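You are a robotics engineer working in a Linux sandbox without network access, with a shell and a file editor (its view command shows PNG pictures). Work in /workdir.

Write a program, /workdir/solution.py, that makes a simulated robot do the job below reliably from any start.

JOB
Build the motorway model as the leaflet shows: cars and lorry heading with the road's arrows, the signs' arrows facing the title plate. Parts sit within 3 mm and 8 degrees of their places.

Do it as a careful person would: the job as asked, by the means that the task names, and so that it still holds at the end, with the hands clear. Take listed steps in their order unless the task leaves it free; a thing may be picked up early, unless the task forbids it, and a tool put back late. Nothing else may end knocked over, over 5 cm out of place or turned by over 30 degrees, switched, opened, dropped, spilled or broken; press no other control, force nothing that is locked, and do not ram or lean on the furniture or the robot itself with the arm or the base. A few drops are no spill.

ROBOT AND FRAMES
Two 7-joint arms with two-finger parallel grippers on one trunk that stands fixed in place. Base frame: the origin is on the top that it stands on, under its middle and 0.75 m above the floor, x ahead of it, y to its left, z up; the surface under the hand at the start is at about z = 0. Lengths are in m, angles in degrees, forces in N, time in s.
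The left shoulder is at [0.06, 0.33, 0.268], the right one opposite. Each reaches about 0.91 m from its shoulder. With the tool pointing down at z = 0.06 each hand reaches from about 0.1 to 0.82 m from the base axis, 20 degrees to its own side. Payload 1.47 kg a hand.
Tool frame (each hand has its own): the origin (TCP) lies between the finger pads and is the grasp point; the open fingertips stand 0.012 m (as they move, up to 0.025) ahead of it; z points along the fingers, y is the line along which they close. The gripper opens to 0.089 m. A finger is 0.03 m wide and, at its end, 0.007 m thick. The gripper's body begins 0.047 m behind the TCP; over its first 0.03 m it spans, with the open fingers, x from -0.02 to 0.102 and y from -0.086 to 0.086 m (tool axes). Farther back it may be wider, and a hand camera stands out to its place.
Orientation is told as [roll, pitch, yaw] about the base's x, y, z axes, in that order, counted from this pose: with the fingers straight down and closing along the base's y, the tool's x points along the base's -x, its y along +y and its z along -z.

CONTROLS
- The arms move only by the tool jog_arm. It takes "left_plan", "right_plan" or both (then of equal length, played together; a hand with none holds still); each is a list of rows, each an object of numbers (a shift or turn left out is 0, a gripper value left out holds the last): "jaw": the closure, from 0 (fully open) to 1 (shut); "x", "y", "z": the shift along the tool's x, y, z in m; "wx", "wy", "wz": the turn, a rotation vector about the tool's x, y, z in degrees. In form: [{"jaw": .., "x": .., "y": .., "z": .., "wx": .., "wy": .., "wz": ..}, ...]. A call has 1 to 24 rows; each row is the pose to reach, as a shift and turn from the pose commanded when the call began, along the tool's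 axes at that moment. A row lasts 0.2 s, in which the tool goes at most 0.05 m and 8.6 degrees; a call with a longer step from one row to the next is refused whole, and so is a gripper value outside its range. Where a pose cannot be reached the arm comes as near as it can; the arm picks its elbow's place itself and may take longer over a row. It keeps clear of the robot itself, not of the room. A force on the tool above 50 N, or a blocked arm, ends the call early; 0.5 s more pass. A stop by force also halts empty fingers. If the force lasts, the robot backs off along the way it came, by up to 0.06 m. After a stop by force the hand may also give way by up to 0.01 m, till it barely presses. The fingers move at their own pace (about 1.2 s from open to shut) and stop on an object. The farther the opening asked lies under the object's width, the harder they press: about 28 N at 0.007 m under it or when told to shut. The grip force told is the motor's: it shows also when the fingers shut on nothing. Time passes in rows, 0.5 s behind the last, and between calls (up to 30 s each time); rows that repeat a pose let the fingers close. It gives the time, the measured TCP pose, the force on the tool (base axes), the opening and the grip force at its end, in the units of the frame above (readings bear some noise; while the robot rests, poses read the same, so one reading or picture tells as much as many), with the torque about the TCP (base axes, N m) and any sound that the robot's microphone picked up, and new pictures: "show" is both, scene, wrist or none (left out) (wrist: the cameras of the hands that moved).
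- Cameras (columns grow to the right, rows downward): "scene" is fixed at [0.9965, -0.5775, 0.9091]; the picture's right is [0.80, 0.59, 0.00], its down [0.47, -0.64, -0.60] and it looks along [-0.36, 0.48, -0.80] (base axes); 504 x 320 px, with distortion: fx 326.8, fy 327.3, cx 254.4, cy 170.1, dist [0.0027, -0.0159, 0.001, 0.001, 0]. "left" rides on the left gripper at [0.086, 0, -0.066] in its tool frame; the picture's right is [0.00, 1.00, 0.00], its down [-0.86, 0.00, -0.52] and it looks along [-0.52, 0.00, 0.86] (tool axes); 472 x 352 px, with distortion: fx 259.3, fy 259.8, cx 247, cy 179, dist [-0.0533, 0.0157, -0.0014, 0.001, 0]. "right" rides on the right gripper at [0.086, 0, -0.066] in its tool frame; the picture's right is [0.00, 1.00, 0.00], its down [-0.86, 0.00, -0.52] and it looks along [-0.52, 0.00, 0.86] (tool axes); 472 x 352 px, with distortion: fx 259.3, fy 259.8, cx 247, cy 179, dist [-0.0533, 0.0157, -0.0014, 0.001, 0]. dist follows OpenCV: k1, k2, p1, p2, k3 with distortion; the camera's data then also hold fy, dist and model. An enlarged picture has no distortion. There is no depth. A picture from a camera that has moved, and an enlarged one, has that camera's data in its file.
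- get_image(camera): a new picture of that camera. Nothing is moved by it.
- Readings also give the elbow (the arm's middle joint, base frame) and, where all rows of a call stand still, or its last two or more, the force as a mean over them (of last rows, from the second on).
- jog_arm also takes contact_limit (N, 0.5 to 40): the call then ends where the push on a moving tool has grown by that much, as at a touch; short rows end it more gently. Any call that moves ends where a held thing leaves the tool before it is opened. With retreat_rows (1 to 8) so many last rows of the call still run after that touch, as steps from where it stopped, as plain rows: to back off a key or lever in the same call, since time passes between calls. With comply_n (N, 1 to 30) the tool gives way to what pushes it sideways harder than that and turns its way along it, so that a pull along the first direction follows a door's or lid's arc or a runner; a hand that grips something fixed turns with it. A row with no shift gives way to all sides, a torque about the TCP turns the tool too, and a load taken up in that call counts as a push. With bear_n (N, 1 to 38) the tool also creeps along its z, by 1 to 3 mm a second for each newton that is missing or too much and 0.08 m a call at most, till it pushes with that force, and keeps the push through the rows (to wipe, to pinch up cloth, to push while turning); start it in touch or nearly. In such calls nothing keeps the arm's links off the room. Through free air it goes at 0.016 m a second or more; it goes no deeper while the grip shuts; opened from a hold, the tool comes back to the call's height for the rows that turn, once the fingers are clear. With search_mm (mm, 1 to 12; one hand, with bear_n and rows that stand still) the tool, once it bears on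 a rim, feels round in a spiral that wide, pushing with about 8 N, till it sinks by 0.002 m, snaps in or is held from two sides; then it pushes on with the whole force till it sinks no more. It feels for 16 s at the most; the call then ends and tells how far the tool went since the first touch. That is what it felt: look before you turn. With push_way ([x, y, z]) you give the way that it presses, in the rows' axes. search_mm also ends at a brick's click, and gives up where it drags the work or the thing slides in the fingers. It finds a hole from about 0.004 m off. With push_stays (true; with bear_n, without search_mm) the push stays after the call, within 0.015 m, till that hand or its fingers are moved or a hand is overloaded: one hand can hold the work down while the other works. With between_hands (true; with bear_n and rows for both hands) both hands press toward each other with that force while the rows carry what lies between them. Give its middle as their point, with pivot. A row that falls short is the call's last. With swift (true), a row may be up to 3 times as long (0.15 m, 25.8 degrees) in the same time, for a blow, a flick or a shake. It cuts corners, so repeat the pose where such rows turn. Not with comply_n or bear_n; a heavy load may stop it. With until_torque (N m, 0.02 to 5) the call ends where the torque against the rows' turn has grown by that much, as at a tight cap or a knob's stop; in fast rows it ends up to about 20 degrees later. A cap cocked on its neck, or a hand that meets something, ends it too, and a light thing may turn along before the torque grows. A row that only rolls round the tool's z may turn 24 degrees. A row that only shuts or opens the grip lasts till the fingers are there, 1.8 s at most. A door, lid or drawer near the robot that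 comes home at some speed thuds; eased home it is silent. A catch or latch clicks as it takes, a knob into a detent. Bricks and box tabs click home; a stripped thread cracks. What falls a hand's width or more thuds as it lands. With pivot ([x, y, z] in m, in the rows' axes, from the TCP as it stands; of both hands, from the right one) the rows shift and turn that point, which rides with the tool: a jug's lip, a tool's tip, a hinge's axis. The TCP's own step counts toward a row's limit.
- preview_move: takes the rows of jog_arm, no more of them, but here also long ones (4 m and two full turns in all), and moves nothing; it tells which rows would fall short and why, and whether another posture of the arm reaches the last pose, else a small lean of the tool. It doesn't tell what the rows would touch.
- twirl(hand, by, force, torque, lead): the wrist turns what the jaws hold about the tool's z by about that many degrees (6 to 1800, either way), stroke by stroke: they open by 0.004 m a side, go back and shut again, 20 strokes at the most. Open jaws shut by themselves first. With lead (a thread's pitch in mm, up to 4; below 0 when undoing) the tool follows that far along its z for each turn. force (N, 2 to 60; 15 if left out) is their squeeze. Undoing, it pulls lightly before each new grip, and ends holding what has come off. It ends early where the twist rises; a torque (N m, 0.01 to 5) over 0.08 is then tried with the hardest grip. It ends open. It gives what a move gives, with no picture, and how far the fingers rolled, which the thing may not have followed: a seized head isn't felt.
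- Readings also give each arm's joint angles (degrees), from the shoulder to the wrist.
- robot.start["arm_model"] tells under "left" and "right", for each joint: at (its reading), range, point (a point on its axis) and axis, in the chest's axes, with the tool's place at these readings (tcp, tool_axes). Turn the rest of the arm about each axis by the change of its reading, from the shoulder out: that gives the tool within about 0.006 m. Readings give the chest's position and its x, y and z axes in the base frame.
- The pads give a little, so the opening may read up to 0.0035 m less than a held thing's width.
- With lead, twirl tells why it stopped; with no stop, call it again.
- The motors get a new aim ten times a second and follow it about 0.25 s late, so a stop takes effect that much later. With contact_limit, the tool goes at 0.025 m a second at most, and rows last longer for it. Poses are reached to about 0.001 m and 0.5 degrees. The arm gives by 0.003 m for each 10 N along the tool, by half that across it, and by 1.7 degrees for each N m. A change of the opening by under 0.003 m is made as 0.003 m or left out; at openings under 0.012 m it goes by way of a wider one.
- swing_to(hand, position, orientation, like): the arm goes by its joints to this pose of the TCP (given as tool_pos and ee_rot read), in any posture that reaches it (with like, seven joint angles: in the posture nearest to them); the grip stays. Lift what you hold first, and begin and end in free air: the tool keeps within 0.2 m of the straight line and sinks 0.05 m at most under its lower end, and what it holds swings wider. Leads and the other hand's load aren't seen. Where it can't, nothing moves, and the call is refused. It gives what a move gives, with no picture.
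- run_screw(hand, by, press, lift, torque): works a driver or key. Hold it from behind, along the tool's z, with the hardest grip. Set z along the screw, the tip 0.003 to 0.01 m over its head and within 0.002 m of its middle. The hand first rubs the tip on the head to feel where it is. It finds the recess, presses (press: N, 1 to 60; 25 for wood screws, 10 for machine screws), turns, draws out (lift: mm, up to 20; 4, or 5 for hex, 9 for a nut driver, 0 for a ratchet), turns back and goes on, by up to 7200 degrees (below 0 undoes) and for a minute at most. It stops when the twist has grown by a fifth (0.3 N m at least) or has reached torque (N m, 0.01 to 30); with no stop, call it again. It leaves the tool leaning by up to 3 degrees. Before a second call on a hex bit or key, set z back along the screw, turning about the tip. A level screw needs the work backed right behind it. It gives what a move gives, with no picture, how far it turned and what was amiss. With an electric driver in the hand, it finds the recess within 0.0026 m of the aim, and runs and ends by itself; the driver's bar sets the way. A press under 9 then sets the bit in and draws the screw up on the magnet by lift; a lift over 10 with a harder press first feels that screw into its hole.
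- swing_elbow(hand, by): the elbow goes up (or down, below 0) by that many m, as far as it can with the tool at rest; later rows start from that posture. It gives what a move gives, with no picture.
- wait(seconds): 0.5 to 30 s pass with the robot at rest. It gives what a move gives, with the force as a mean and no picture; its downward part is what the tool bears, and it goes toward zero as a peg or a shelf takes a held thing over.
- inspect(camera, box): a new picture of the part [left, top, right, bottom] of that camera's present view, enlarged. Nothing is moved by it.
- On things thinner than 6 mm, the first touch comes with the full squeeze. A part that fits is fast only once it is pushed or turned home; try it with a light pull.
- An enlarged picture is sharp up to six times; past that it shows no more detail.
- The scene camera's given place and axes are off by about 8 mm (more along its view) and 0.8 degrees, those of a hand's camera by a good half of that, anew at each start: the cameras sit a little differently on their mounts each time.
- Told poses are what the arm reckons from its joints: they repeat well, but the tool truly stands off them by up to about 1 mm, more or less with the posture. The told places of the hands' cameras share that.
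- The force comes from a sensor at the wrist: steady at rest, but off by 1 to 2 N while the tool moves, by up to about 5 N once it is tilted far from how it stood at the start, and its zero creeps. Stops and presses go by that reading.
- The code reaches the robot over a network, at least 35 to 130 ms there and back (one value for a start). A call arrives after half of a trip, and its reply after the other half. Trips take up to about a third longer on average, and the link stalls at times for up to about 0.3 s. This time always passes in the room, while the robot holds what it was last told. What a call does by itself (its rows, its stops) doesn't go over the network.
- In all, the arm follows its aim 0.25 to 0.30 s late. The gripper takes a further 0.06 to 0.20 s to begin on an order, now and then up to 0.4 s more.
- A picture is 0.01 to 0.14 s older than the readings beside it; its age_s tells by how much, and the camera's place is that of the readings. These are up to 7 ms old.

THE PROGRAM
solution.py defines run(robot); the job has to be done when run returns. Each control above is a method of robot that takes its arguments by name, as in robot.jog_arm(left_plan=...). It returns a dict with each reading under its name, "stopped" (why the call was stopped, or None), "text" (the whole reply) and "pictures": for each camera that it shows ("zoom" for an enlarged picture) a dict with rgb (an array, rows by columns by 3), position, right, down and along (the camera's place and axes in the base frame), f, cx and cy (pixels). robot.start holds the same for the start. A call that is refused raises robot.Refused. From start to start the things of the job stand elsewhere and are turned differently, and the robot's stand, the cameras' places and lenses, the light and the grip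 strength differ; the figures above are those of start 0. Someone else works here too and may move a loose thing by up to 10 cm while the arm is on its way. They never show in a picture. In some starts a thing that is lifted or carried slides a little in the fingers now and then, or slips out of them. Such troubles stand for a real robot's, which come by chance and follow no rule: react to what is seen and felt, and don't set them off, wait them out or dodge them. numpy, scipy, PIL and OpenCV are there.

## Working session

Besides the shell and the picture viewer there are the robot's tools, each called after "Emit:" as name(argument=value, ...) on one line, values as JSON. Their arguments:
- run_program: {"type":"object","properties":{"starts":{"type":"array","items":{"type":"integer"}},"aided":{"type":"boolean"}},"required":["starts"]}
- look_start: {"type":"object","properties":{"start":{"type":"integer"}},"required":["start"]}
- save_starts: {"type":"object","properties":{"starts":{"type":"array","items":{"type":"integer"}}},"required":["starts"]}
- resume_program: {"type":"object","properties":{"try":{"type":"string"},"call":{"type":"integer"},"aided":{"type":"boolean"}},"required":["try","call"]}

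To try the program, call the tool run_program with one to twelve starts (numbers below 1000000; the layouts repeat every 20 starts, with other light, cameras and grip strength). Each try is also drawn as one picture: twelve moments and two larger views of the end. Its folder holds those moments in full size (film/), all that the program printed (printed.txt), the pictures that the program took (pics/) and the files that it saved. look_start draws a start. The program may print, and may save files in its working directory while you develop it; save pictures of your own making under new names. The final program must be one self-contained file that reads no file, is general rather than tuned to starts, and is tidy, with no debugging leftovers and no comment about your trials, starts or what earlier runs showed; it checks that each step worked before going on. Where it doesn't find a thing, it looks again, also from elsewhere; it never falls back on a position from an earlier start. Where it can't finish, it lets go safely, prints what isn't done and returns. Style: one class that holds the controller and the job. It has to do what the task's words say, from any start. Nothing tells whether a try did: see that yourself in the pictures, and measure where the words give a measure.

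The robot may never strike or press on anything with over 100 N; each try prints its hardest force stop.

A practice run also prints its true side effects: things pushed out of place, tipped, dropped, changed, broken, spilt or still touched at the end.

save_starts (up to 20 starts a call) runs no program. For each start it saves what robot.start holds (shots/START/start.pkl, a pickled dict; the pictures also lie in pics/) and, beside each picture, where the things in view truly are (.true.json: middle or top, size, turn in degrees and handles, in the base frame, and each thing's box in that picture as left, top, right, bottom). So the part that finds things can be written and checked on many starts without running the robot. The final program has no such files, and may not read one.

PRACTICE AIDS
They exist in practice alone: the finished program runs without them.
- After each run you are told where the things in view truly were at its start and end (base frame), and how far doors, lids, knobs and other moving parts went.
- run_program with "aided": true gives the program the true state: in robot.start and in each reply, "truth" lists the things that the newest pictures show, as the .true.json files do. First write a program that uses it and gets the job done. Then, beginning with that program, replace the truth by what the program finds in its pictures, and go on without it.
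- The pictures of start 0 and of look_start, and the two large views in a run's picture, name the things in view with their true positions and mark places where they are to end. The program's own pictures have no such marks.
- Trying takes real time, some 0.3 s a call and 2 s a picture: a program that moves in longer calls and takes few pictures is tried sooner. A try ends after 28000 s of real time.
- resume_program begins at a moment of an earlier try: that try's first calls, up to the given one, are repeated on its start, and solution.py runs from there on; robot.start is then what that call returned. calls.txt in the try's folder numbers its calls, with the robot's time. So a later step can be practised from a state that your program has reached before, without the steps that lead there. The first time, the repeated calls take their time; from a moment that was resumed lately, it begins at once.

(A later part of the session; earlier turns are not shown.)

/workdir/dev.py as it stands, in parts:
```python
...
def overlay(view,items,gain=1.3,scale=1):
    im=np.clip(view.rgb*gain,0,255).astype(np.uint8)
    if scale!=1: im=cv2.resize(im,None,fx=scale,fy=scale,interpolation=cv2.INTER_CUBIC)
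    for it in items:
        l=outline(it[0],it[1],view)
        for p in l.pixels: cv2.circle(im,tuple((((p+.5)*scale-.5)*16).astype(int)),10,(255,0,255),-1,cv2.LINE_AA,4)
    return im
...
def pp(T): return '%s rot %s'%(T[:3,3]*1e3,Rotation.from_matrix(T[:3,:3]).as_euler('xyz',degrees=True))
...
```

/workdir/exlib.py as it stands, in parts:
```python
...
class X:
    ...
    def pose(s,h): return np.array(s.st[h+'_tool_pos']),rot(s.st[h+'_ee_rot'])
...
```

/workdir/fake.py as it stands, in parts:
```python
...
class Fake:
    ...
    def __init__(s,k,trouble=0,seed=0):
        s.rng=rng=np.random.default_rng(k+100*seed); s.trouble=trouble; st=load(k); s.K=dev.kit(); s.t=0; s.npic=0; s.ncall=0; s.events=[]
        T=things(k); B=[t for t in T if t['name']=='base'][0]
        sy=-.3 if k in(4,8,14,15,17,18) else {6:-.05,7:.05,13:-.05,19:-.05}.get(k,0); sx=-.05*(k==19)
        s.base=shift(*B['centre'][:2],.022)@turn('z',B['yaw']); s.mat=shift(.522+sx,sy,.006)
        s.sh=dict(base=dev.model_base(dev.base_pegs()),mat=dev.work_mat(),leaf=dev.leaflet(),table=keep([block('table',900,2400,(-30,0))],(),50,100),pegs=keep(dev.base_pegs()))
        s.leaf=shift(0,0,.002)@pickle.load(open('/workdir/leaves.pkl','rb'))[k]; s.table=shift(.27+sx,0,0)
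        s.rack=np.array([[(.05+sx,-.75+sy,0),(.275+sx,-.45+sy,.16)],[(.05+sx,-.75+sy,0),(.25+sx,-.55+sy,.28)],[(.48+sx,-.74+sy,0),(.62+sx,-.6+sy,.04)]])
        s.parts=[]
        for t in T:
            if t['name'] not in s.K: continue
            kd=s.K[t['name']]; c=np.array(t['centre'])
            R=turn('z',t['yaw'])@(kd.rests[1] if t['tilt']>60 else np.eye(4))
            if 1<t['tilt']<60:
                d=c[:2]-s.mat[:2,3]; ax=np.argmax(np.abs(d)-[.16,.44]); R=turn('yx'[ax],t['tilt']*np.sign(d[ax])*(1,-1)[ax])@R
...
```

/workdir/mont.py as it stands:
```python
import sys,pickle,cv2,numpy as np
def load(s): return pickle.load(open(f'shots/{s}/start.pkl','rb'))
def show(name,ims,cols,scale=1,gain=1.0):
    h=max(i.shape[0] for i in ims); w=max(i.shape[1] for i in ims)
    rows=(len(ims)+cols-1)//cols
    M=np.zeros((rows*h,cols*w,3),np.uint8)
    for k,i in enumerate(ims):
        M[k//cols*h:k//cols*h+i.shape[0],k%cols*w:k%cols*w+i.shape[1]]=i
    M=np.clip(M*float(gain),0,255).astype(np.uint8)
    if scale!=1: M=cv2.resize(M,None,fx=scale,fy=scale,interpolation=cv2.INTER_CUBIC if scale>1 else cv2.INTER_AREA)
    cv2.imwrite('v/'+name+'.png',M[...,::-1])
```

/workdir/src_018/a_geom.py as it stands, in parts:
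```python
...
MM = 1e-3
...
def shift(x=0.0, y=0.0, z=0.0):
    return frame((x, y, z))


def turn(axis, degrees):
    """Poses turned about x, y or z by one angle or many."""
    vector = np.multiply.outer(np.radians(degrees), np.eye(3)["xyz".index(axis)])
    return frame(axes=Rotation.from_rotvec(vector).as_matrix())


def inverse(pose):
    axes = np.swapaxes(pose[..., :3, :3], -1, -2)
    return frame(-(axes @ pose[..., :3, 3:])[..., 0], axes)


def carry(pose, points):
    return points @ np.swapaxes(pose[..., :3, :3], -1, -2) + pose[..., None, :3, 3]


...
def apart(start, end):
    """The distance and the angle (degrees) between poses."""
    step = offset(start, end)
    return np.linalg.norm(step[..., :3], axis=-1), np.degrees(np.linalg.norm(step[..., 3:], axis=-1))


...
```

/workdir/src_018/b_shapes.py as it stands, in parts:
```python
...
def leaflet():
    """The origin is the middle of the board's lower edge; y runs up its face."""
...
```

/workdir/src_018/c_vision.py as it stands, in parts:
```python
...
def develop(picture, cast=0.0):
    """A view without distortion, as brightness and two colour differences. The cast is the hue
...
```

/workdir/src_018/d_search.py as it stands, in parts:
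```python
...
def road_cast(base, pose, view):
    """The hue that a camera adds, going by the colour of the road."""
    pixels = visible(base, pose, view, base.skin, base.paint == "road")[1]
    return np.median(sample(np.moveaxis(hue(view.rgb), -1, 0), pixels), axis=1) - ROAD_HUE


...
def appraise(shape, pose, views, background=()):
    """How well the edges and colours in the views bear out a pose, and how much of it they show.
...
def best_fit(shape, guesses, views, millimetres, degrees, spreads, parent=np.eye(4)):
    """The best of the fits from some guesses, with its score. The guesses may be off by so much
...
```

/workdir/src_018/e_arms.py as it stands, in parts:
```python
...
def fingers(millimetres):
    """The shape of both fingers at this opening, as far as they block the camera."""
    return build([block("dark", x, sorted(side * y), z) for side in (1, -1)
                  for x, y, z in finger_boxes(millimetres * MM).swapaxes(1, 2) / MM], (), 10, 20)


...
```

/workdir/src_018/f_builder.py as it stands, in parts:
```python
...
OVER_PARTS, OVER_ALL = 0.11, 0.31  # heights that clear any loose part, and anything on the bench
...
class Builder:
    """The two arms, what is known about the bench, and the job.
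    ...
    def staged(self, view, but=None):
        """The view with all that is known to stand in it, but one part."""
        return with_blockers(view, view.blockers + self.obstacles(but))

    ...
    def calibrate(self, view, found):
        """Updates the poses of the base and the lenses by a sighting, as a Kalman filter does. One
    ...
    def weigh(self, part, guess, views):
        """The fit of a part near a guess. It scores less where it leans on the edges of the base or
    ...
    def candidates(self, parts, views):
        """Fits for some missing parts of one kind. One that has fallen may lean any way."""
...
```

View /workdir/v/a.png

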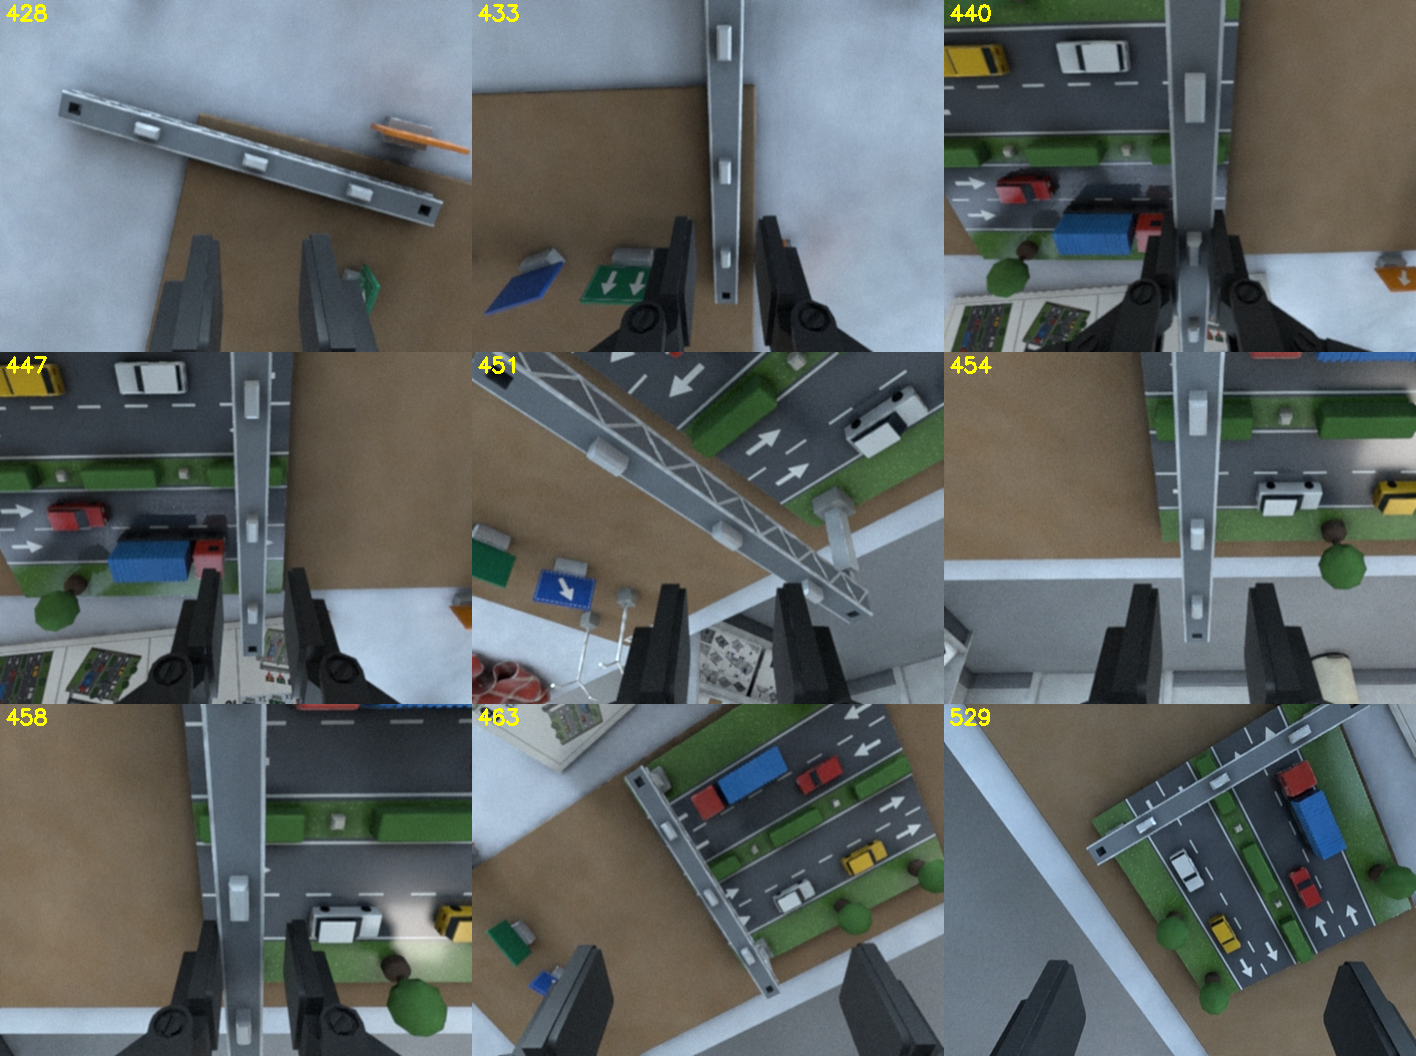

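```bash
cd /workdir && cat src/e_arms.py | sed -n 1,260p; sed -n 30,90p dev.py
```

```text
# ---------------------------------------------------------------- arms and grippers

FULL_OPENING = 0.089
PLAY = 0.011  # how much wider than a part the fingers open
STAND_OFF = 0.085  # how far ahead of the tool a part is when it is looked at before a grip
DRAW_BACK = 0.075  # about how far the tool then is from the grip
CAMERA = np.array([0.086, 0.0, -0.066])
WRIST = (0.247, 0.076)  # how far the wrist's axis lies behind the tool's origin, and aside
ARM_LENGTH = 0.643
LINK_RADIUS = 0.048
# Twists of the upper arm, with their costs. The last two turn the shoulder right round.
TWISTS = ((-25, 0.2), (-50, 0.5), (-155, 1.2), (-125, 1.5))
DOWN = turn("y", 180)
# Boxes round the gripper's body, the wrist and the camera (mm, tool axes, the half with y > 0).
BODY = [((-27, 0, -100), (27, 54, -47)), ((-40, 0, -165), (40, 55, -100)),
        ((-46, 0, -290), (46, 46, -165)), ((-62, 0, -127), (-34, 20, -83)),
        ((70, 0, -106), (114, 20, -63)), ((27, 0, -135), (90, 10, -90))]


def arm_model(start, name):
    """An arm at the start. Its camera is told to sit at the mount; the lens is the pose of the
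    true camera in the told one's axes."""
    model = start["arm_model"][name]
    chest = frame(start["chest position"], np.transpose(start["chest axes"]))
    tool = chest @ frame(model["tcp"], Rotation.from_matrix(np.transpose(model["tool_axes"])).as_matrix())
    return Record(name=name, zero=np.radians(model["at"]), limits=np.radians(model["range"]).T,
                  points=carry(chest, np.array(model["point"])),
                  axes=unit(np.array(model["axis"]) @ chest[:3, :3].T), tool=tool,
                  mount=inverse(tool) @ camera_pose(start["pictures"][name]), lens=np.eye(4),
                  cast=np.zeros(2), sightings=0, aim=tool, load=None, regrip=False, parked=False,
                  failures=[])


def forward(arm, joints):
    """For rows of joint angles: the tool's pose, and a point and the axis of each joint."""
    turns = ((joints - arm.zero)[..., None] * arm.axes).reshape(-1, 3)
    turns = Rotation.from_rotvec(turns).as_matrix().reshape(-1, 7, 3, 3)
    axes, place = np.tile(np.eye(3), (len(joints), 1, 1)), np.zeros(3)
    points, directions = [], []
    for k in range(7):
        points.append(axes @ arm.points[k] + place), directions.append(axes @ arm.axes[k])
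        axes = axes @ turns[:, k]
        place = points[-1] - axes @ arm.points[k]
    return frame(place, axes) @ arm.tool, np.stack(points, 1), np.stack(directions, 1)


def reach(arm, tools, near=None, twist=0.0):
    """Joint angles for tool poses, elbow up, and the strain of each posture (infinite where
    the pose is out of reach). They change as little as may be from the joints near, as they do in
    rows; without these, the upper arm has the given twist."""
    if near is None:
        x, y = (tools[:, :3, 3] - 0.2 * tools[:, :3, 2] - arm.points[0]).T[:2]
        joints = np.tile([0, 0.3 * np.cos(twist), twist, 1.5, 0, 1.2, 0], (len(tools), 1))
        joints[:, 0] = np.arctan2(y, x) * arm.axes[0, 2] - twist
        roll = inverse(forward(arm, joints)[0]) @ tools
        joints[:, 6] = (np.arctan2(roll[:, 1, 0] - roll[:, 0, 1], roll[:, 0, 0] + roll[:, 1, 1])
                        * (arm.axes[6] @ arm.tool[:3, 2]))
    else:
        joints = np.array(np.broadcast_to(near, (len(tools), 7)))
    for _ in range(12):
        now, points, axes = forward(arm, joints)
        error = np.c_[tools[:, :3, 3] - now[:, :3, 3],
                      0.15 * np.cross(now[:, :3, :3], tools[:, :3, :3], axis=1).sum(2)]
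        slopes = np.concatenate([np.cross(axes, now[:, None, :3, 3] - points), 0.3 * axes], 2)
        slopes[:, 2] *= near is not None
        square = slopes.swapaxes(1, 2) @ slopes
        step = (slopes @ np.linalg.solve(square + 1e-4 * np.eye(6), error[..., None]))[..., 0]
        joints += step / np.maximum(np.abs(step).max(1, keepdims=True) / 0.5, 1)
        joints[:, 3] = np.maximum(joints[:, 3], np.radians(30))
    if near is None:
        joints[:, 1:] = (joints[:, 1:] + np.pi) % (2 * np.pi) - np.pi
    spare = np.minimum(joints - arm.limits[0], arm.limits[1] - joints).min(1)
    agility = np.sqrt(np.abs(np.linalg.eigvalsh(square)[:, 0]))
    strain = 0.5 * shortfall(spare / np.radians(20)) + 0.3 * shortfall(agility / 0.06)
    return joints, np.where((np.linalg.norm(error, axis=1) < MM) & (spare > 0), strain, np.inf)


def links(arm, joints):
    """The middles of balls that fill the upper arm, the underside of its bracket, the forearm and
    the wrist."""
    _, points, axes = forward(arm, joints)
    shoulder, upper = points[:, 1], unit(points[:, 2] - points[:, 1])
    bracket = [shoulder - 0.018 * UP + along * upper + aside * axes[:, 1] * arm.axes[0, 2]
               for along, aside in product((0, 0.04, 0.08, 0.11), (0, 0.035, 0.065, 0.095))]
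    wrist = [points[:, 5] + aside * axes[:, 5] for aside in (-0.05, 0, 0.05)]
    return np.stack([*bracket, *np.linspace(shoulder, points[:, 2], 9)[3:],
                     *np.linspace(points[:, 3], points[:, 4], 9), *wrist], 1)


def cargo(arm, but=None):
    """Points on what the arm holds, in tool axes, unless that is the part to leave out."""
    if arm.load is None or arm.load is but:
        return np.zeros((0, 3))
    cloud = arm.load.shape.cloud
    return carry(arm.held, cloud[::len(cloud) // 150 + 1])


def shortfall(share):
    """The cost of having only this share of the room that is wished."""
    return (1 / np.clip(share, 0.05, 1) - 1) ** 2


def fingertip(opening):
    """How far the fingertips stand ahead of the tool's origin."""
    return np.sqrt(0.055 ** 2 - (opening / 2 - 0.009) ** 2) - 0.0297


def finger_boxes(opening):
    """Boxes round one finger, from its pad back to its knuckle."""
    half, tip = opening / 2 / MM, fingertip(opening) / MM
    knuckle = 38 + 55 * np.sin(np.arcsin((half - 9) / 55) + 0.54)
    return np.array([((-16, half, tip - 41), (16, half + 7, tip)),
                     ((-9, half, tip - 41), (9, half + 13, tip - 9)),
                     ((-15, half, tip - 75), (15, half + 18, tip - 39)),
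                     ((-8, half, tip - 75), (8, half + 33, tip - 46)),
                     ((-8, half, -90), (8, knuckle, tip - 57))]) * MM


def gripper(shut, opened=0.0, drawn_back=0.0):
    """Boxes round the half of the gripper with y > 0, as it opens and then draws back."""
    one, two = finger_boxes(shut), finger_boxes(max(opened, shut))
    fingers = np.stack([np.minimum(one, two)[:, 0], np.maximum(one, two)[:, 1]], 1)
    boxes = np.concatenate([fingers, np.array(BODY) * MM])
    boxes[:, 0, 2] -= drawn_back
    return boxes


def lattice(boxes):
    """Points on the gripper's boxes and on their mirror images."""
    points = np.concatenate([
        list(product(*[np.linspace(a, b, 2 + int((b - a) / step)) for a, b in box.T]))
        for box, step in zip(boxes, [0.02] + [0.06] * len(boxes))])
    return np.concatenate([points, points * [1, -1, 1]])


def gripper_gap(points, boxes):
    """The distance of points, in tool axes, from the gripper."""
    return box_gap(np.where([False, True, False], np.abs(points), points), boxes)


@lru_cache(None)
def fingers(millimetres):
    """The shape of both fingers at this opening, as far as they block the camera."""
    return build([block("dark", x, sorted(side * y), z) for side in (1, -1)
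                  for x, y, z in finger_boxes(millimetres * MM).swapaxes(1, 2) / MM], (), 10, 20)


def grips_of(kind):
    """For each pair of faces of a kind of part: its width, how far the fingers open for it, the
    tool's poses in the part's axes and the cost of each."""
    if kind.grips is None:
        kind.grips = []
        for hold in kind.holds:
            width = hold[1] * MM
            opened = max(width + PLAY, 0.016)
            poses, costs = map(np.concatenate, zip(*[
                grips_at(kind.shape, hold, opened, tilt, flip)
                for tilt, flip in product(range(-180, 180, 15), (0, 180))]))
            kind.grips += [Record(width=width, opened=opened, poses=turned @ poses, costs=costs)
                           for turned in kind.turns[:(kind.folds + 1) // 2]]
    return kind.grips


def grips_at(shape, hold, opened, tilt, flip):
    """Grips from one direction; they cost more as the pads get less of the faces, or get them
    off balance."""
    name, width, one, two, extra = hold
    axis = "xyz".index(name)
    face = np.array(list(product(*[np.linspace(a, b, 2 + int((b - a) / 2.5)) for a, b in (one, two)])))
    face = np.insert(face, axis, width / 2 if name == "z" else 0, 1)
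    across = {"x": turn("z", 90), "y": np.eye(4), "z": turn("x", 90)}[name]
    axes = (across @ turn("y", 180 + tilt) @ turn("z", flip))[:3, :3]
    x, _, z = ((face - face.mean(0)) @ axes).T
    step = 3.0 if np.ptp(one) < 4 else 6.0
    steps = int((x.max() + 11) / step)
    aside, depth = np.array(list(product(
        np.arange(-steps, steps + 1) * step,
        np.arange(z.min() + 2.5, z.max() + 13, max(1.5, z.max() / 6))))).T
    bite = np.minimum(15 - np.abs(x - aside[:, None]), depth[:, None] - z)
    touch = (bite > 0) & (depth[:, None] - z < 40)
    count = np.maximum(touch.sum(1), 1)
    most = len(face) * min(1, 30 / (one[1] - one[0])) * min(1, 40 / (two[1] - two[0]))
    lever = np.linalg.norm(touch @ face[:, :2] / count[:, None], axis=1)
    cost = (extra + 1.2 * np.maximum(1 - count / most, 0) + (lever / 20) ** 2
            + (5 / np.maximum((bite * touch).max(1), 0.1)) ** 2
            + 0.3 * ((touch @ x / count - aside) / 15) ** 2 + 0.004 * np.abs(depth))
    places = (face.mean(0) + np.outer(aside, axes[:, 0]) + np.outer(depth, axes[:, 2])) * MM
    cheap = cost < extra + 5.5
    poses = frame(places[cheap] - fingertip(width * MM) * axes[:, 2], axes)
    cloud = carry(inverse(poses), shape.cloud[::len(shape.cloud) // 300 + 1])
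    free = ((gripper_gap(cloud - 2 * MM * UP, gripper((width + 2) * MM, opened)).min(1) > 0)
            & (gripper_gap(cloud, gripper(opened, opened, STAND_OFF)).min(1) > 2 * MM))
    return poses[free], cost[cheap][free]


def rough_cost(arm, shape, poses, grips, easy_tilt):
    """A first cost of each grip on a part at each of some poses: the tool's tilt, and infinite
    where the fingers would be in the floor or the wrist too far from the shoulder."""
    upward = np.einsum("pi,gij->pgj", poses[:, 2], grips.poses)
    tilt = np.degrees(np.arccos(np.clip(-upward[..., 2], -1, 1)))
    lowest = (upward[..., 3] + fingertip(grips.width) * upward[..., 2]
              - 0.016 * np.abs(upward[..., 0]) - grips.opened / 2 * np.abs(upward[..., 1]))
    floor = carry(poses, shape.corners)[..., 2].min(1, keepdims=True)
    span = (carry(inverse(poses), arm.points[:1])
            - grips.poses[:, :3, 3] + WRIST[0] * grips.poses[:, :3, 2])
    along = (span * grips.poses[:, :3, 2]).sum(-1)
    across = np.sqrt(np.maximum((span ** 2).sum(-1) - along ** 2, 0)) - WRIST[1]
    possible = (tilt < 75) & (lowest > floor + 0.7 * MM) & (np.hypot(along, across) < ARM_LENGTH)
    return np.where(possible, (tilt / easy_tilt) ** 2, np.inf)


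def stand_off(shape, grip):
    """The grip, drawn back to where the camera has a good view of the part."""
    return grip @ shift(z=middle_of(shape, inverse(grip))[2] - STAND_OFF)


def fit_in_hand(shape, arm, views):
    """The fit of what an arm holds: as it was last seen, or sunk in the fingers, or, only if
    neither will do, slid and turned between them."""
    pose, spreads = arm.pose @ arm.held, (1.5, 1, 0.6, 0.4, 0.3)
    found = best_fit(shape, [pose], views, (1, 0.7, 0.7), (0.7, 1.2, 0.7), spreads, arm.pose)
    sunk = best_fit(shape, [shift(z=-z * MM) @ pose for z in (3, 6)], views, (0.6, 0.6, 2), 1, spreads)
    if sunk.score > found.score + 0.025 and sunk.pose[2, 3] < found.pose[2, 3] - 1.5 * MM:
        found = sunk
    if found.score > 0.42:
        return found
    pads = shift(z=fingertip(arm.grips.width) - 0.008)
    slides = [shift(x, 0, z) @ pads @ turn("y", angle) @ inverse(pads)
              for x, z, angle in product((0, 0.005, -0.005), (0, 0.005), (0, 10, -10))]
    slid = best_fit(shape, [arm.pose @ slide @ arm.held for slide in slides], views,
                    (4, 0.7, 4), (0.7, 8, 0.7), (2.5, *spreads), arm.pose)
    return slid if slid.score > found.score + 0.2 else found


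def viewpoints(targets, distances, slants, step=15):
    """Tool poses from which the camera has one of the targets in the middle of its picture."""
    sights = turn("z", np.arange(0, 360, step))[:, None] @ DOWN @ turn("y", 28 - np.array(slants))
    middles = CAMERA + np.outer(distances, turn("y", -28)[:3, 2])
    poses = frame(np.reshape(targets, (-1, 1, 1, 3))) @ sights.reshape(-1, 1, 4, 4) @ frame(-middles)
    return poses.reshape(-1, 4, 4)


def in_survey_view(points):
    """Whether points, in the camera's axes, lie well within a survey picture and clear of the
    open fingers."""
    x, y = np.moveaxis(points[..., :2] / np.maximum(points[..., 2:], MM), -1, 0)
    return (np.abs(x) < 0.6) & (np.abs(y) < 0.44) & ((y < 0.1) | (np.abs(x) < 0.35 + y / 3))


def in_steps(start, poses, length, degrees=8):
    """The way from a pose through some others, in steps short enough for a row."""
    steps = []
    for pose in poses:
        distance, angle = apart(start, pose)
        count = int(max(distance / length, angle / degrees)) + 1
        steps += list(nudged(start, np.outer(np.arange(1, count + 1) / count, offset(start, pose))))
        start = pose
    return np.array(steps)
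            J=np.zeros((len(gap),N))
            for a,(d,dr) in enumerate(D):
                J[:,a]=(l.slope[:,:3]*d[l.index]).sum(1)+dr[l.index]*l.gain
            a=n+6*keys.index(key); J[:,a:a+6]=l.slope; b=n+6*len(keys)+6*m; J[:,b:b+6]=l.slope
            H+=J.T@(J*w[:,None]); g+=J.T@(w*gap)
            H[b:b+6,b:b+6]+=vtrust; g[b:b+6]-=vtrust@c
        for m in range(len(obs)):
            b=n+6*len(keys)+6*m; H[b:b+6,b:b+6]+=np.eye(6)
        for a,k in enumerate(free): H[a,a]+=pprior**-2; g[a]+=(P0[k]-P[k])*pprior**-2
        for m,k in enumerate(keys):
            a=n+6*m; W=(ptrust or {}).get(k,np.linalg.inv(doubt(5,5))); H[a:a+6,a:a+6]+=W; g[a:a+6]+=W@offset(poses[k],pose0[k])
        C=np.linalg.inv(H); x=C@g
        for a,k in enumerate(free): P[k]+=x[a]
        for m,k in enumerate(keys): poses[k]=nudged(poses[k],x[n+6*m:n+6*m+6])
        for m,o in enumerate(obs): o[2]=o[2]+x[n+6*len(keys)+6*m:][:6]
    if not quiet: print(', '.join('%s=%.2f(%.2f)'%(k,P[k],C[a,a]**.5) for a,k in enumerate(free))); print('support',np.array(sup))
    return P,poses
def pp(T): return '%s rot %s'%(T[:3,3]*1e3,Rotation.from_matrix(T[:3,:3]).as_euler('xyz',degrees=True))
_L=None
def calview(k,i):
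    global _L
    _L=_L or logs(); e=_L[k][i]; v=develop(e['pic']); C=pickle.load(open('/workdir/cal.pkl','rb')).get((k,e['cam']),np.eye(4)); v.told=v.pose; v.pose=v.told@C
    v.pic=dict(e['pic'],position=v.pose[:3,3],right=v.pose[:3,0],down=v.pose[:3,1],along=v.pose[:3,2]); return v
_K=None
def KIT():
    global _K
    _K=_K or kit(); return _K
def rec(run,n):
    """view n of a dev run with the state at that time"""
    d=pickle.load(open(f'/workdir/runs/{run}/dev/{n:03d}.pkl','rb')); p=dict(d['pic'],rgb=cv2.imdecode(d['pic']['rgb'],1)); v=develop(p); a=d['arms'][d['cam']]
    v.tool=a['pose']; v.told=v.tool@a['mount']; v.pose=v.told@a['lens']; v.blockers=[(fingers(round(a['opening']/MM)),v.tool)]; v.d=d; v.a=a; v.raw=p['rgb']; v.number=n
    v.things=[(KIT()[q[0]].shape,q[1],q[0]) for q in d['parts'] if q[1] is not None]
    v.load=None if a['load'] is None else (KIT()[d['parts'][a['load']][0]].shape,v.tool@a['held'],d['parts'][a['load']][0])
    return v
def state(run,upto,at=None,keep=True):
    """a Builder with the views 1..upto of a run and the state believed at picture `at`"""
    r=Record(start=pickle.load(open(f'/workdir/runs/{run}/dev/start.pkl','rb')),Refused=KeyError); b=Builder(r)
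    d=pickle.load(open(f'/workdir/runs/{run}/dev/{at or upto:03d}.pkl','rb')); b.base.pose,b.mat.pose,b.leaflet.pose=d['base'],d['mat'],d['leaflet']; b.lowest=OVER_PARTS
    A={a.name:a for a in b.arms}
    for a in b.arms: a.lens=d['arms'][a.name]['lens']
    for n in range(max(1,upto-35),upto+1):
        v=rec(run,n); v.arm=A[v.d['cam']]; v.pose=v.told@v.arm.lens
        if v.load: v.blockers.append(v.load[:2])
        b.views.append(v)
    b.pictures=upto+1
    if keep:
        for p,q in zip(b.parts,d['parts']): p.pose=q[1]
    return b
def crop(v,S,P,s=3,pad=12,raw=False,size=None):
    u=project(v,carry(inverse(v.pose)@P,S.corners))[0]; lo=np.maximum(u.min(0)-pad,0).astype(int); hi=np.minimum(u.max(0)+pad,v.rgb.shape[1::-1]).astype(int)
    im=overlay(v,[] if raw else [(S,P)],1.4,s); return im[lo[1]*s:hi[1]*s,lo[0]*s:hi[0]*s]
```

```bash
cd /workdir && cat > fin.py <<'EOF'
from dev import *
import json
from mont import load
def fview(run,n,b=None,arm=None,opening=.089):
    f=glob.glob(f'/workdir/runs/{run}/pics/{n:03d}_*.json')[0]; p=json.load(open(f)); p['rgb']=cv2.imread(f[:-4]+'png')[...,::-1].copy()
    v=develop(p); v.number=n; v.told=v.pose; v.raw=p['rgb']; v.name=f.split('_')[-1][:-5]
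    if b:
        a=v.arm=b.A[arm or v.name]; v.tool=v.told@inverse(a.mount); v.pose=v.told@a.lens; v.cast=a.cast; v.blockers=[(fingers(round(opening/MM)),v.tool)]
    return v
def fstate(run,layout,base,mat=None):
    st=load(layout); b=Builder(Record(start=st,Refused=KeyError)); b.A={a.name:a for a in b.arms}
    b.base.pose=base; b.leaflet.pose=pickle.load(open('/workdir/leaves.pkl','rb'))[layout]; b.lowest=OVER_PARTS
    sy=-.3 if layout in(4,8,14,15,17,18) else {6:-.05,7:.05,13:-.05,19:-.05}.get(layout,0); b.mat.pose=shift(.522-.05*(layout==19),sy,.006)
    ns=sorted(int(f.split('/')[-1][:3]) for f in glob.glob(f'/workdir/runs/{run}/pics/*.json')); first=[n for n in ns if n>0]
    for n in first[1:9]:
        v=fview(run,n); 
        if v.name=='zoom': break
        v=fview(run,n,b); b.views.append(v)
        f=best_fit(b.base.pegged,[b.base.pose@shift(x,y) for x in (0,.005,-.005) for y in (0,.005,-.005)],[b.staged(v)],5,1,(6,4,3,2,1,.5,.4)); b.calibrate(v,f)
        v.arm.cast=v.arm.cast+(road_cast(b.base.shape,f.pose,v)-v.arm.cast)/v.arm.sightings
        print(n,v.name,'%.2f'%f.support,pp(b.base.pose),pp(v.arm.lens))
    return b
def put(b,k):
    for part,place in list(zip(b.parts,b.places))[:k]: part.pose,part.place,place.part,part.sure=b.base.pose@place.pose,place,part,True
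EOF
cat > t_101.py <<'EOF'
from fin import *
run='018_start101'; b=fstate(run,1,shift(.503,.029,.022)@turn('z',180)); put(b,13); part=b.parts[13]; S=part.shape; G=b.base.pose@b.places[13].pose
pickle.dump((b.base.pose,[(a.lens,a.cast) for a in b.arms]),open('fk/s101.pkl','wb'))
IM=[]
for n,w in ((440,.015),(447,.026),(451,.026),(454,.026),(458,.026),(463,.089),(529,.089)):
    v=fview(run,n,b,'right',w); vs=[b.staged(v)]
    print(n,'tool',pp(inverse(G)@v.tool))
    R=[best_fit(S,[G@shift(x*MM,0,z*MM)],vs,(6,3,4),(2,3,2),(4,3,2,1,.6,.4),G) for x in range(-24,25,6) for z in ((5,11,17,23,29) if n==440 else (0,6,11))]
    R.sort(key=lambda f:-f.score); seen=[]
    for f in R:
        if all(apart(f.pose,g)[0]>.002 for g in seen) and len(seen)<4: seen.append(f.pose); print('   %.2f'%f.score,pp(inverse(G)@f.pose),' held',pp(inverse(v.tool)@f.pose))
    IM.append(overlay(v,[(S,R[0].pose)],1.5))
show('a',IM,3)
EOF
OMP_NUM_THREADS=1 python3 -W ignore t_101.py
```

```text
13 left 0.88 [508.087  31.903  21.998] rot [ -0.      0.    179.555] [ 0.142  1.124 -3.483] rot [-0.036 -0.372 -0.124]
17 left 0.86 [502.746  30.037  21.998] rot [ -0.002  -0.001 179.696] [-1.903 -3.728 -5.102] rot [ 0.012 -0.329 -0.243]
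21 left 0.88 [503.051  30.034  21.987] rot [ -0.013   0.005 179.437] [-2.12  -3.987 -5.072] rot [-0.092 -0.341  0.004]
25 left 0.85 [502.972  29.834  21.969] rot [ -0.017  -0.004 179.489] [-2.389 -3.882 -4.937] rot [-0.04  -0.312 -0.049]
33 right 0.82 [502.99   29.828  21.96 ] rot [ -0.016  -0.004 179.512] [  0.461   1.348 -10.397] rot [0.365 0.133 0.731]
37 right 0.82 [502.645  29.548  21.938] rot [ -0.003   0.001 179.488] [ -0.535   0.554 -10.81 ] rot [0.235 0.063 0.678]
41 right 0.83 [502.458  29.314  21.886] rot [ -0.011   0.001 179.507] [ -0.564  -0.051 -11.184] rot [0.196 0.111 0.67 ]
45 right 0.84 [502.409  29.403  21.887] rot [ -0.011  -0.004 179.612] [ -0.807  -0.022 -11.184] rot [0.216 0.204 0.634]
440 tool [ 6.822 -0.197 51.051] rot [-179.868   -0.302 -179.876]
   0.63 [-1.848  0.686 27.82 ] rot [ 0.875  2.476 -0.053]  held [ 8.546  0.955 23.275] rot [-178.992   -2.174 -179.828]
   0.62 [ 1.766  0.402 23.121] rot [ 0.499 -0.096  0.328]  held [ 4.907  0.675 27.954] rot [-179.37     0.399  179.797]
   0.60 [-0.395  0.296 30.33 ] rot [ 0.333  0.051 -0.274]  held [ 7.106  0.557 20.757] rot [-179.533    0.251 -179.602]
   0.59 [-5.641  0.406 29.694] rot [ 0.421  0.986 -0.205]  held [12.349  0.679 21.421] rot [-179.445   -0.685 -179.673]
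447 tool [ 5.357  1.093 97.683] rot [179.965  -0.348 179.663]
   0.48 [-4.546  2.077 15.464] rot [ 0.683  6.309 -0.165]  held [ 9.409  0.875 82.278] rot [-179.353   -5.962  179.832]
   0.47 [-9.087  2.016 17.127] rot [ 0.736  5.333 -0.279]  held [13.959  0.789 80.643] rot [-179.299   -4.985  179.945]
   0.44 [0.782 0.996 3.453] rot [ 0.547  2.239 -0.554]  held [ 4.002 -0.181 94.256] rot [-179.487   -1.892 -179.782]
   0.42 [-14.364   1.113   9.297] rot [-0.61  -1.424 -0.17 ]  held [19.184 -0.15  88.504] rot [179.354   1.772 179.832]
451 tool [ 33.692 -32.954 111.167] rot [179.96   21.822 -44.732]
   0.66 [-1.002  0.316  7.158] rot [-0.408  2.439 -0.947]  held [ -5.955   0.703 114.422] rot [164.3    13.244 -45.24 ]
   0.63 [ 0.214 -0.47   8.63 ] rot [ 4.113  1.784 -1.335]  held [ -5.187   0.407 112.529] rot [168.884  13.978 -45.032]
   0.57 [29.649 -1.096  7.683] rot [ 4.225  1.627 -1.477]  held [ 14.987 -19.859 105.457] rot [169.025  14.167 -44.933]
   0.55 [28.919 -0.368  5.664] rot [-2.741  2.363 -0.946]  held [ 14.781 -19.864 107.715] rot [161.962  13.317 -45.262]
454 tool [ 47.475  -0.043 111.498] rot [-179.906   21.666    0.281]
   0.70 [ 8.245  0.348 13.367] rot [-1.345  0.567 -0.184]  held [ -0.228  -0.409 105.682] rot [178.738  21.098   0.462]
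   0.69 [10.778  0.685 14.488] rot [-0.499  0.8   -0.278]  held [  1.713  -0.737 103.704] rot [179.621  20.865   0.562]
   0.68 [ 6.561  0.077 10.346] rot [-1.518 -1.046 -0.019]  held [ -0.679  -0.141 109.111] rot [178.499  22.712   0.286]
   0.66 [ 1.515  0.414 12.745] rot [-0.974 -0.402 -0.107]  held [ -6.252  -0.503 108.744] rot [179.078  22.068   0.38 ]
458 tool [-33.257  -4.216  31.29 ] rot [-178.998   -1.902   -0.085]
   0.69 [ 4.958 -0.094  6.568] rot [ 0.336 -1.997  0.078]  held [37.367 -3.725 26.046] rot [179.34    0.092  -0.165]
   0.64 [-0.585 -0.056  7.429] rot [0.566 0.871 0.123]  held [31.856 -3.772 25.002] rot [179.57   -2.776  -0.16 ]
   0.64 [ 8.972 -0.015  6.928] rot [ 0.592 -0.003  0.122]  held [41.39  -3.813 25.821] rot [179.597  -1.902  -0.174]
   0.63 [-6.635 -0.272  7.899] rot [-0.058  0.929  0.13 ]  held [25.825 -3.559 24.328] rot [178.946  -2.834  -0.166]
463 tool [ 15.17  -19.869 189.816] rot [-179.974  -13.903  -29.663]
   0.54 [0.48  2.318 1.64 ] rot [ 2.707 -0.791 -0.058]  held [-68.265 -11.93  176.963] rot [-170.364  -11.286  -30.24 ]
   0.50 [-0.008  1.851  4.697] rot [3.304 1.852 0.474]  held [-67.718 -11.284 173.949] rot [-169.582  -13.845  -31.112]
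   0.47 [ 3.19  -0.188  8.238] rot [-0.463 -2.576 -0.573]  held [-63.19  -11.096 171.422] rot [-173.682   -9.576  -29.503]
   0.46 [13.697  3.121 -2.953] rot [0.83  2.786 0.655]  held [-58.606 -19.165 184.089] rot [-171.987  -14.749  -31.417]
529 tool [-50.736 -56.406 189.147] rot [179.711 -14.063  60.509]
   0.58 [ 5.266 -2.554 18.236] rot [ 2.722 -3.045 -0.404]  held [ 30.683  21.308 183.988] rot [170.575  -4.062  60.985]
   0.58 [ 2.214 -2.524 11.173] rot [ 2.176  2.999 -0.381]  held [ 27.534  18.605 190.466] rot [169.874  -9.974  62.252]
   0.53 [ 2.268 -2.573 21.084] rot [ 2.02  -0.448 -0.491]  held [ 29.926  18.724 180.849] rot [169.811  -6.582  61.622]
   0.53 [ 0.976 -2.479  0.734] rot [ 0.768  0.473 -0.47 ]  held [ 24.444  17.454 200.449] rot [168.537  -7.486  61.798]
```

View /workdir/v/a.png

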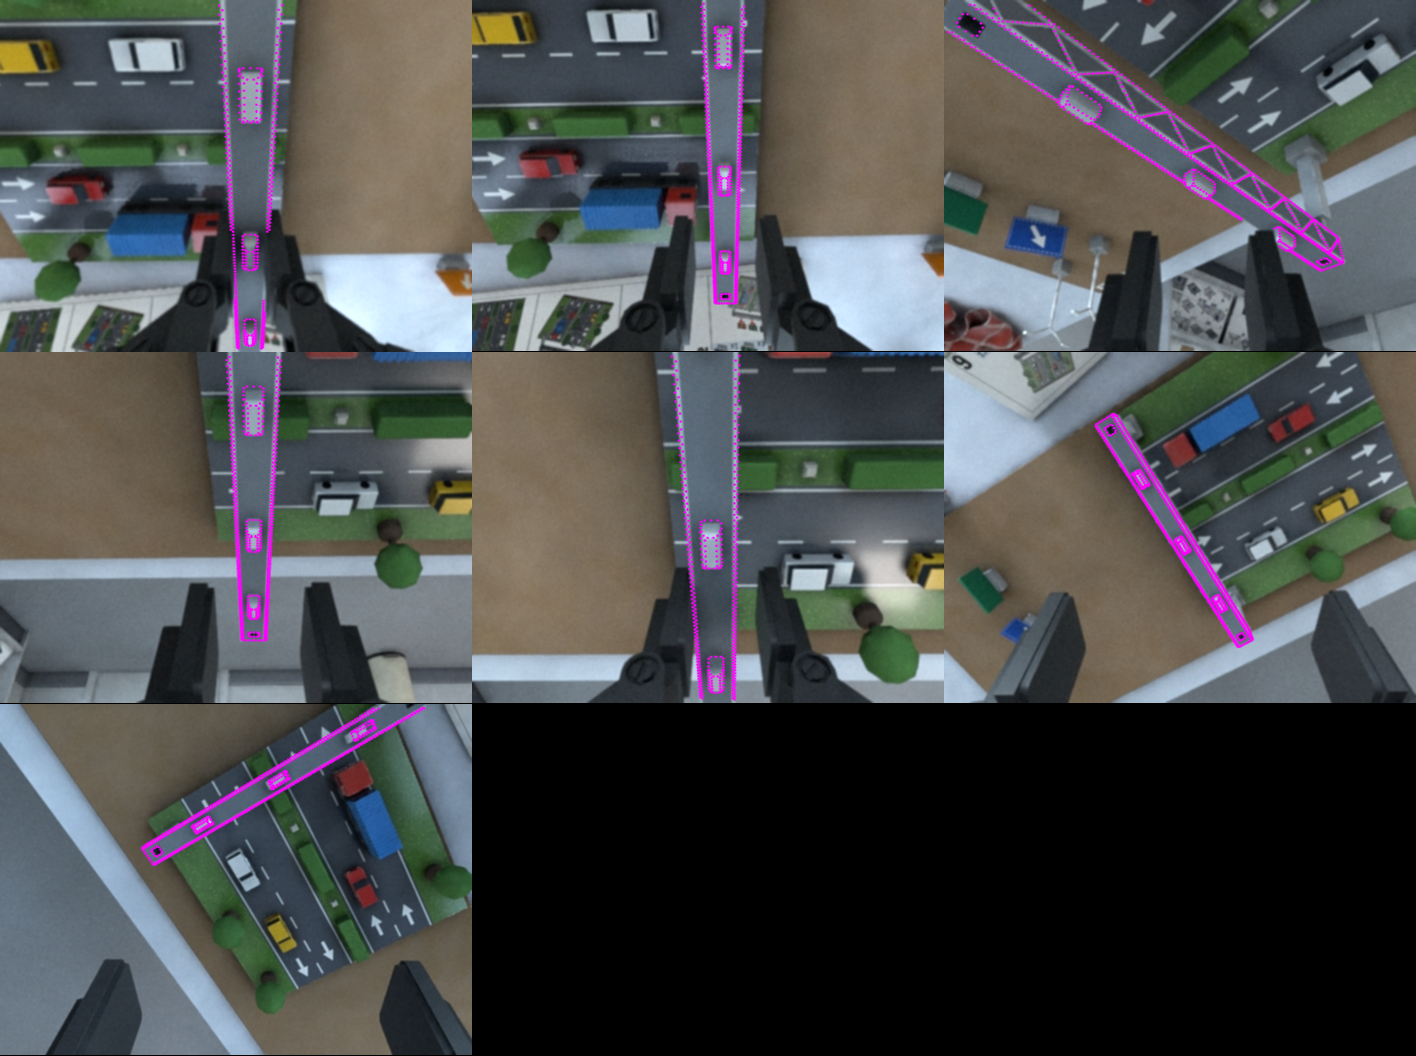

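```bash
cd /workdir && cat > t_101b.py <<'EOF'
from fin import *
run='018_start101'; b=fstate(run,1,shift(.503,.029,.022)@turn('z',180)); put(b,13); part=b.parts[13]; S=part.shape; G=b.base.pose@b.places[13].pose
V=[]
for n,w in ((447,.026),(451,.026),(454,.026),(458,.026),(463,.089),(466,.089),(469,.089),(529,.089)):
    v=fview(run,n,b,'right',w); vs=b.staged(v); f=best_fit(b.base.pegged,[b.base.pose],[vs],(2,2,.6),(.1,.1,.5),(2.5,1.5,.8,.5,.3))
    print(n,'base %.2f'%f.support,pp(inverse(b.base.pose)@f.pose))
    if f.support>.6: vs.pose=b.base.pose@inverse(f.pose)@vs.pose
    V.append(vs)
R=[best_fit(S,[G@shift(x*MM,0,z*MM)@turn('y',p)],V,(6,3,4),(2,3,2),(4,3,2,1,.6,.4),G) for x in (-4,0,4) for z in (3,7,11) for p in (-2.5,0,2.5)]
R.sort(key=lambda f:-f.score)
for f in R[:5]: print('   %.2f'%f.score,pp(inverse(G)@f.pose), carry(inverse(G)@f.pose,np.array([[.11,0,0],[-.11,0,0]])).ravel()*1e3)
P=R[0].pose
print([round(appraise(S,P,[v]).score,2) for v in V])
# before the pick
V0=[fview(run,428,b,'right',.089),fview(run,433,b,'right',.026),fview(run,423,b,'right',.089)]
b.mat.pose=shift(.522,0,.006)
from mont import show
print([pp(v.tool) for v in V0])
for p in b.parts[14:]: p.pose=None
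part.last=None; part.searches=0
F=b.candidates([part],V0[:2]); F.sort(key=lambda f:-f.score)
for f in F[:3]: print('%.2f'%f.score,pp(f.pose))
for v in V0[:2]:
    f=b.weigh(part,F[0].pose,[v]); print(v.number,'%.2f'%f.score,pp(f.pose))
pickle.dump((P,F[0].pose),open('fk/s101b.pkl','wb'))
show('a',[overlay(v,[(S,P)],1.5) for v in V[:4]]+[overlay(v,[(S,F[0].pose)],1.3) for v in V0[:2]],3)
EOF
OMP_NUM_THREADS=1 python3 -W ignore t_101b.py | tail -n +9
```

```text
447 base 0.71 [-0.39   1.357  0.21 ] rot [0.015 0.038 0.093]
451 base 0.91 [-0.979  0.051  0.367] rot [0.015 0.019 0.043]
454 base 0.70 [-0.156  0.359 -0.066] rot [-0.005 -0.028  0.099]
458 base 0.64 [0.127 0.084 0.325] rot [ 0.024 -0.021  0.081]
463 base 0.78 [ 0.223  0.212 -0.282] rot [ 0.047 -0.004  0.016]
466 base 0.82 [0.346 1.082 0.564] rot [ 0.028 -0.038  0.012]
469 base 0.83 [0.208 1.895 0.294] rot [ 0.026 -0.011  0.041]
529 base 0.39 [1.995 1.017 1.501] rot [ 0.005  0.058 -0.431]
   0.44 [-0.428  0.797  6.135] rot [ 2.868  2.779 -0.198] [ 109.442    0.418    0.802 -110.298    1.177   11.468]
   0.44 [-0.433  0.825  6.138] rot [ 2.949  2.792 -0.202] [ 109.436    0.437    0.779 -110.302    1.213   11.497]
   0.44 [-0.418  0.758  6.144] rot [ 2.817  2.755 -0.233] [ 109.454    0.311    0.856 -110.29     1.205   11.432]
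   0.44 [-0.417  0.648  6.162] rot [ 2.709  2.645 -0.329] [ 109.464    0.018    1.084 -110.298    1.279   11.239]
   0.44 [-0.427  0.61   6.142] rot [ 2.617  2.631 -0.341] [ 109.455   -0.043    1.093 -110.309    1.264   11.191]
[np.float64(0.53), np.float64(0.63), np.float64(0.7), np.float64(0.64), np.float64(0.44), np.float64(0.33), np.float64(0.36), np.float64(0.09)]
['[ 391.091 -395.843  193.198] rot [ 179.831  -17.836 -165.081]', '[ 375.991 -393.216  103.052] rot [-176.936    0.055  -92.273]', '[ 611.251 -142.758  105.124] rot [179.989  45.081 -90.318]']
0.65 [ 380.183 -399.28     5.94 ] rot [-3.109 -0.043 87.759]
0.65 [ 380.182 -399.281    5.942] rot [-3.108 -0.044 87.759]
0.65 [ 380.196 -399.272    5.862] rot [-3.108 -0.077 87.764]
428 0.66 [ 380.099 -399.315    5.997] rot [-2.944  0.091 87.742]
433 0.63 [ 379.341 -398.93     5.468] rot [ 0.019 -0.263 87.781]
```

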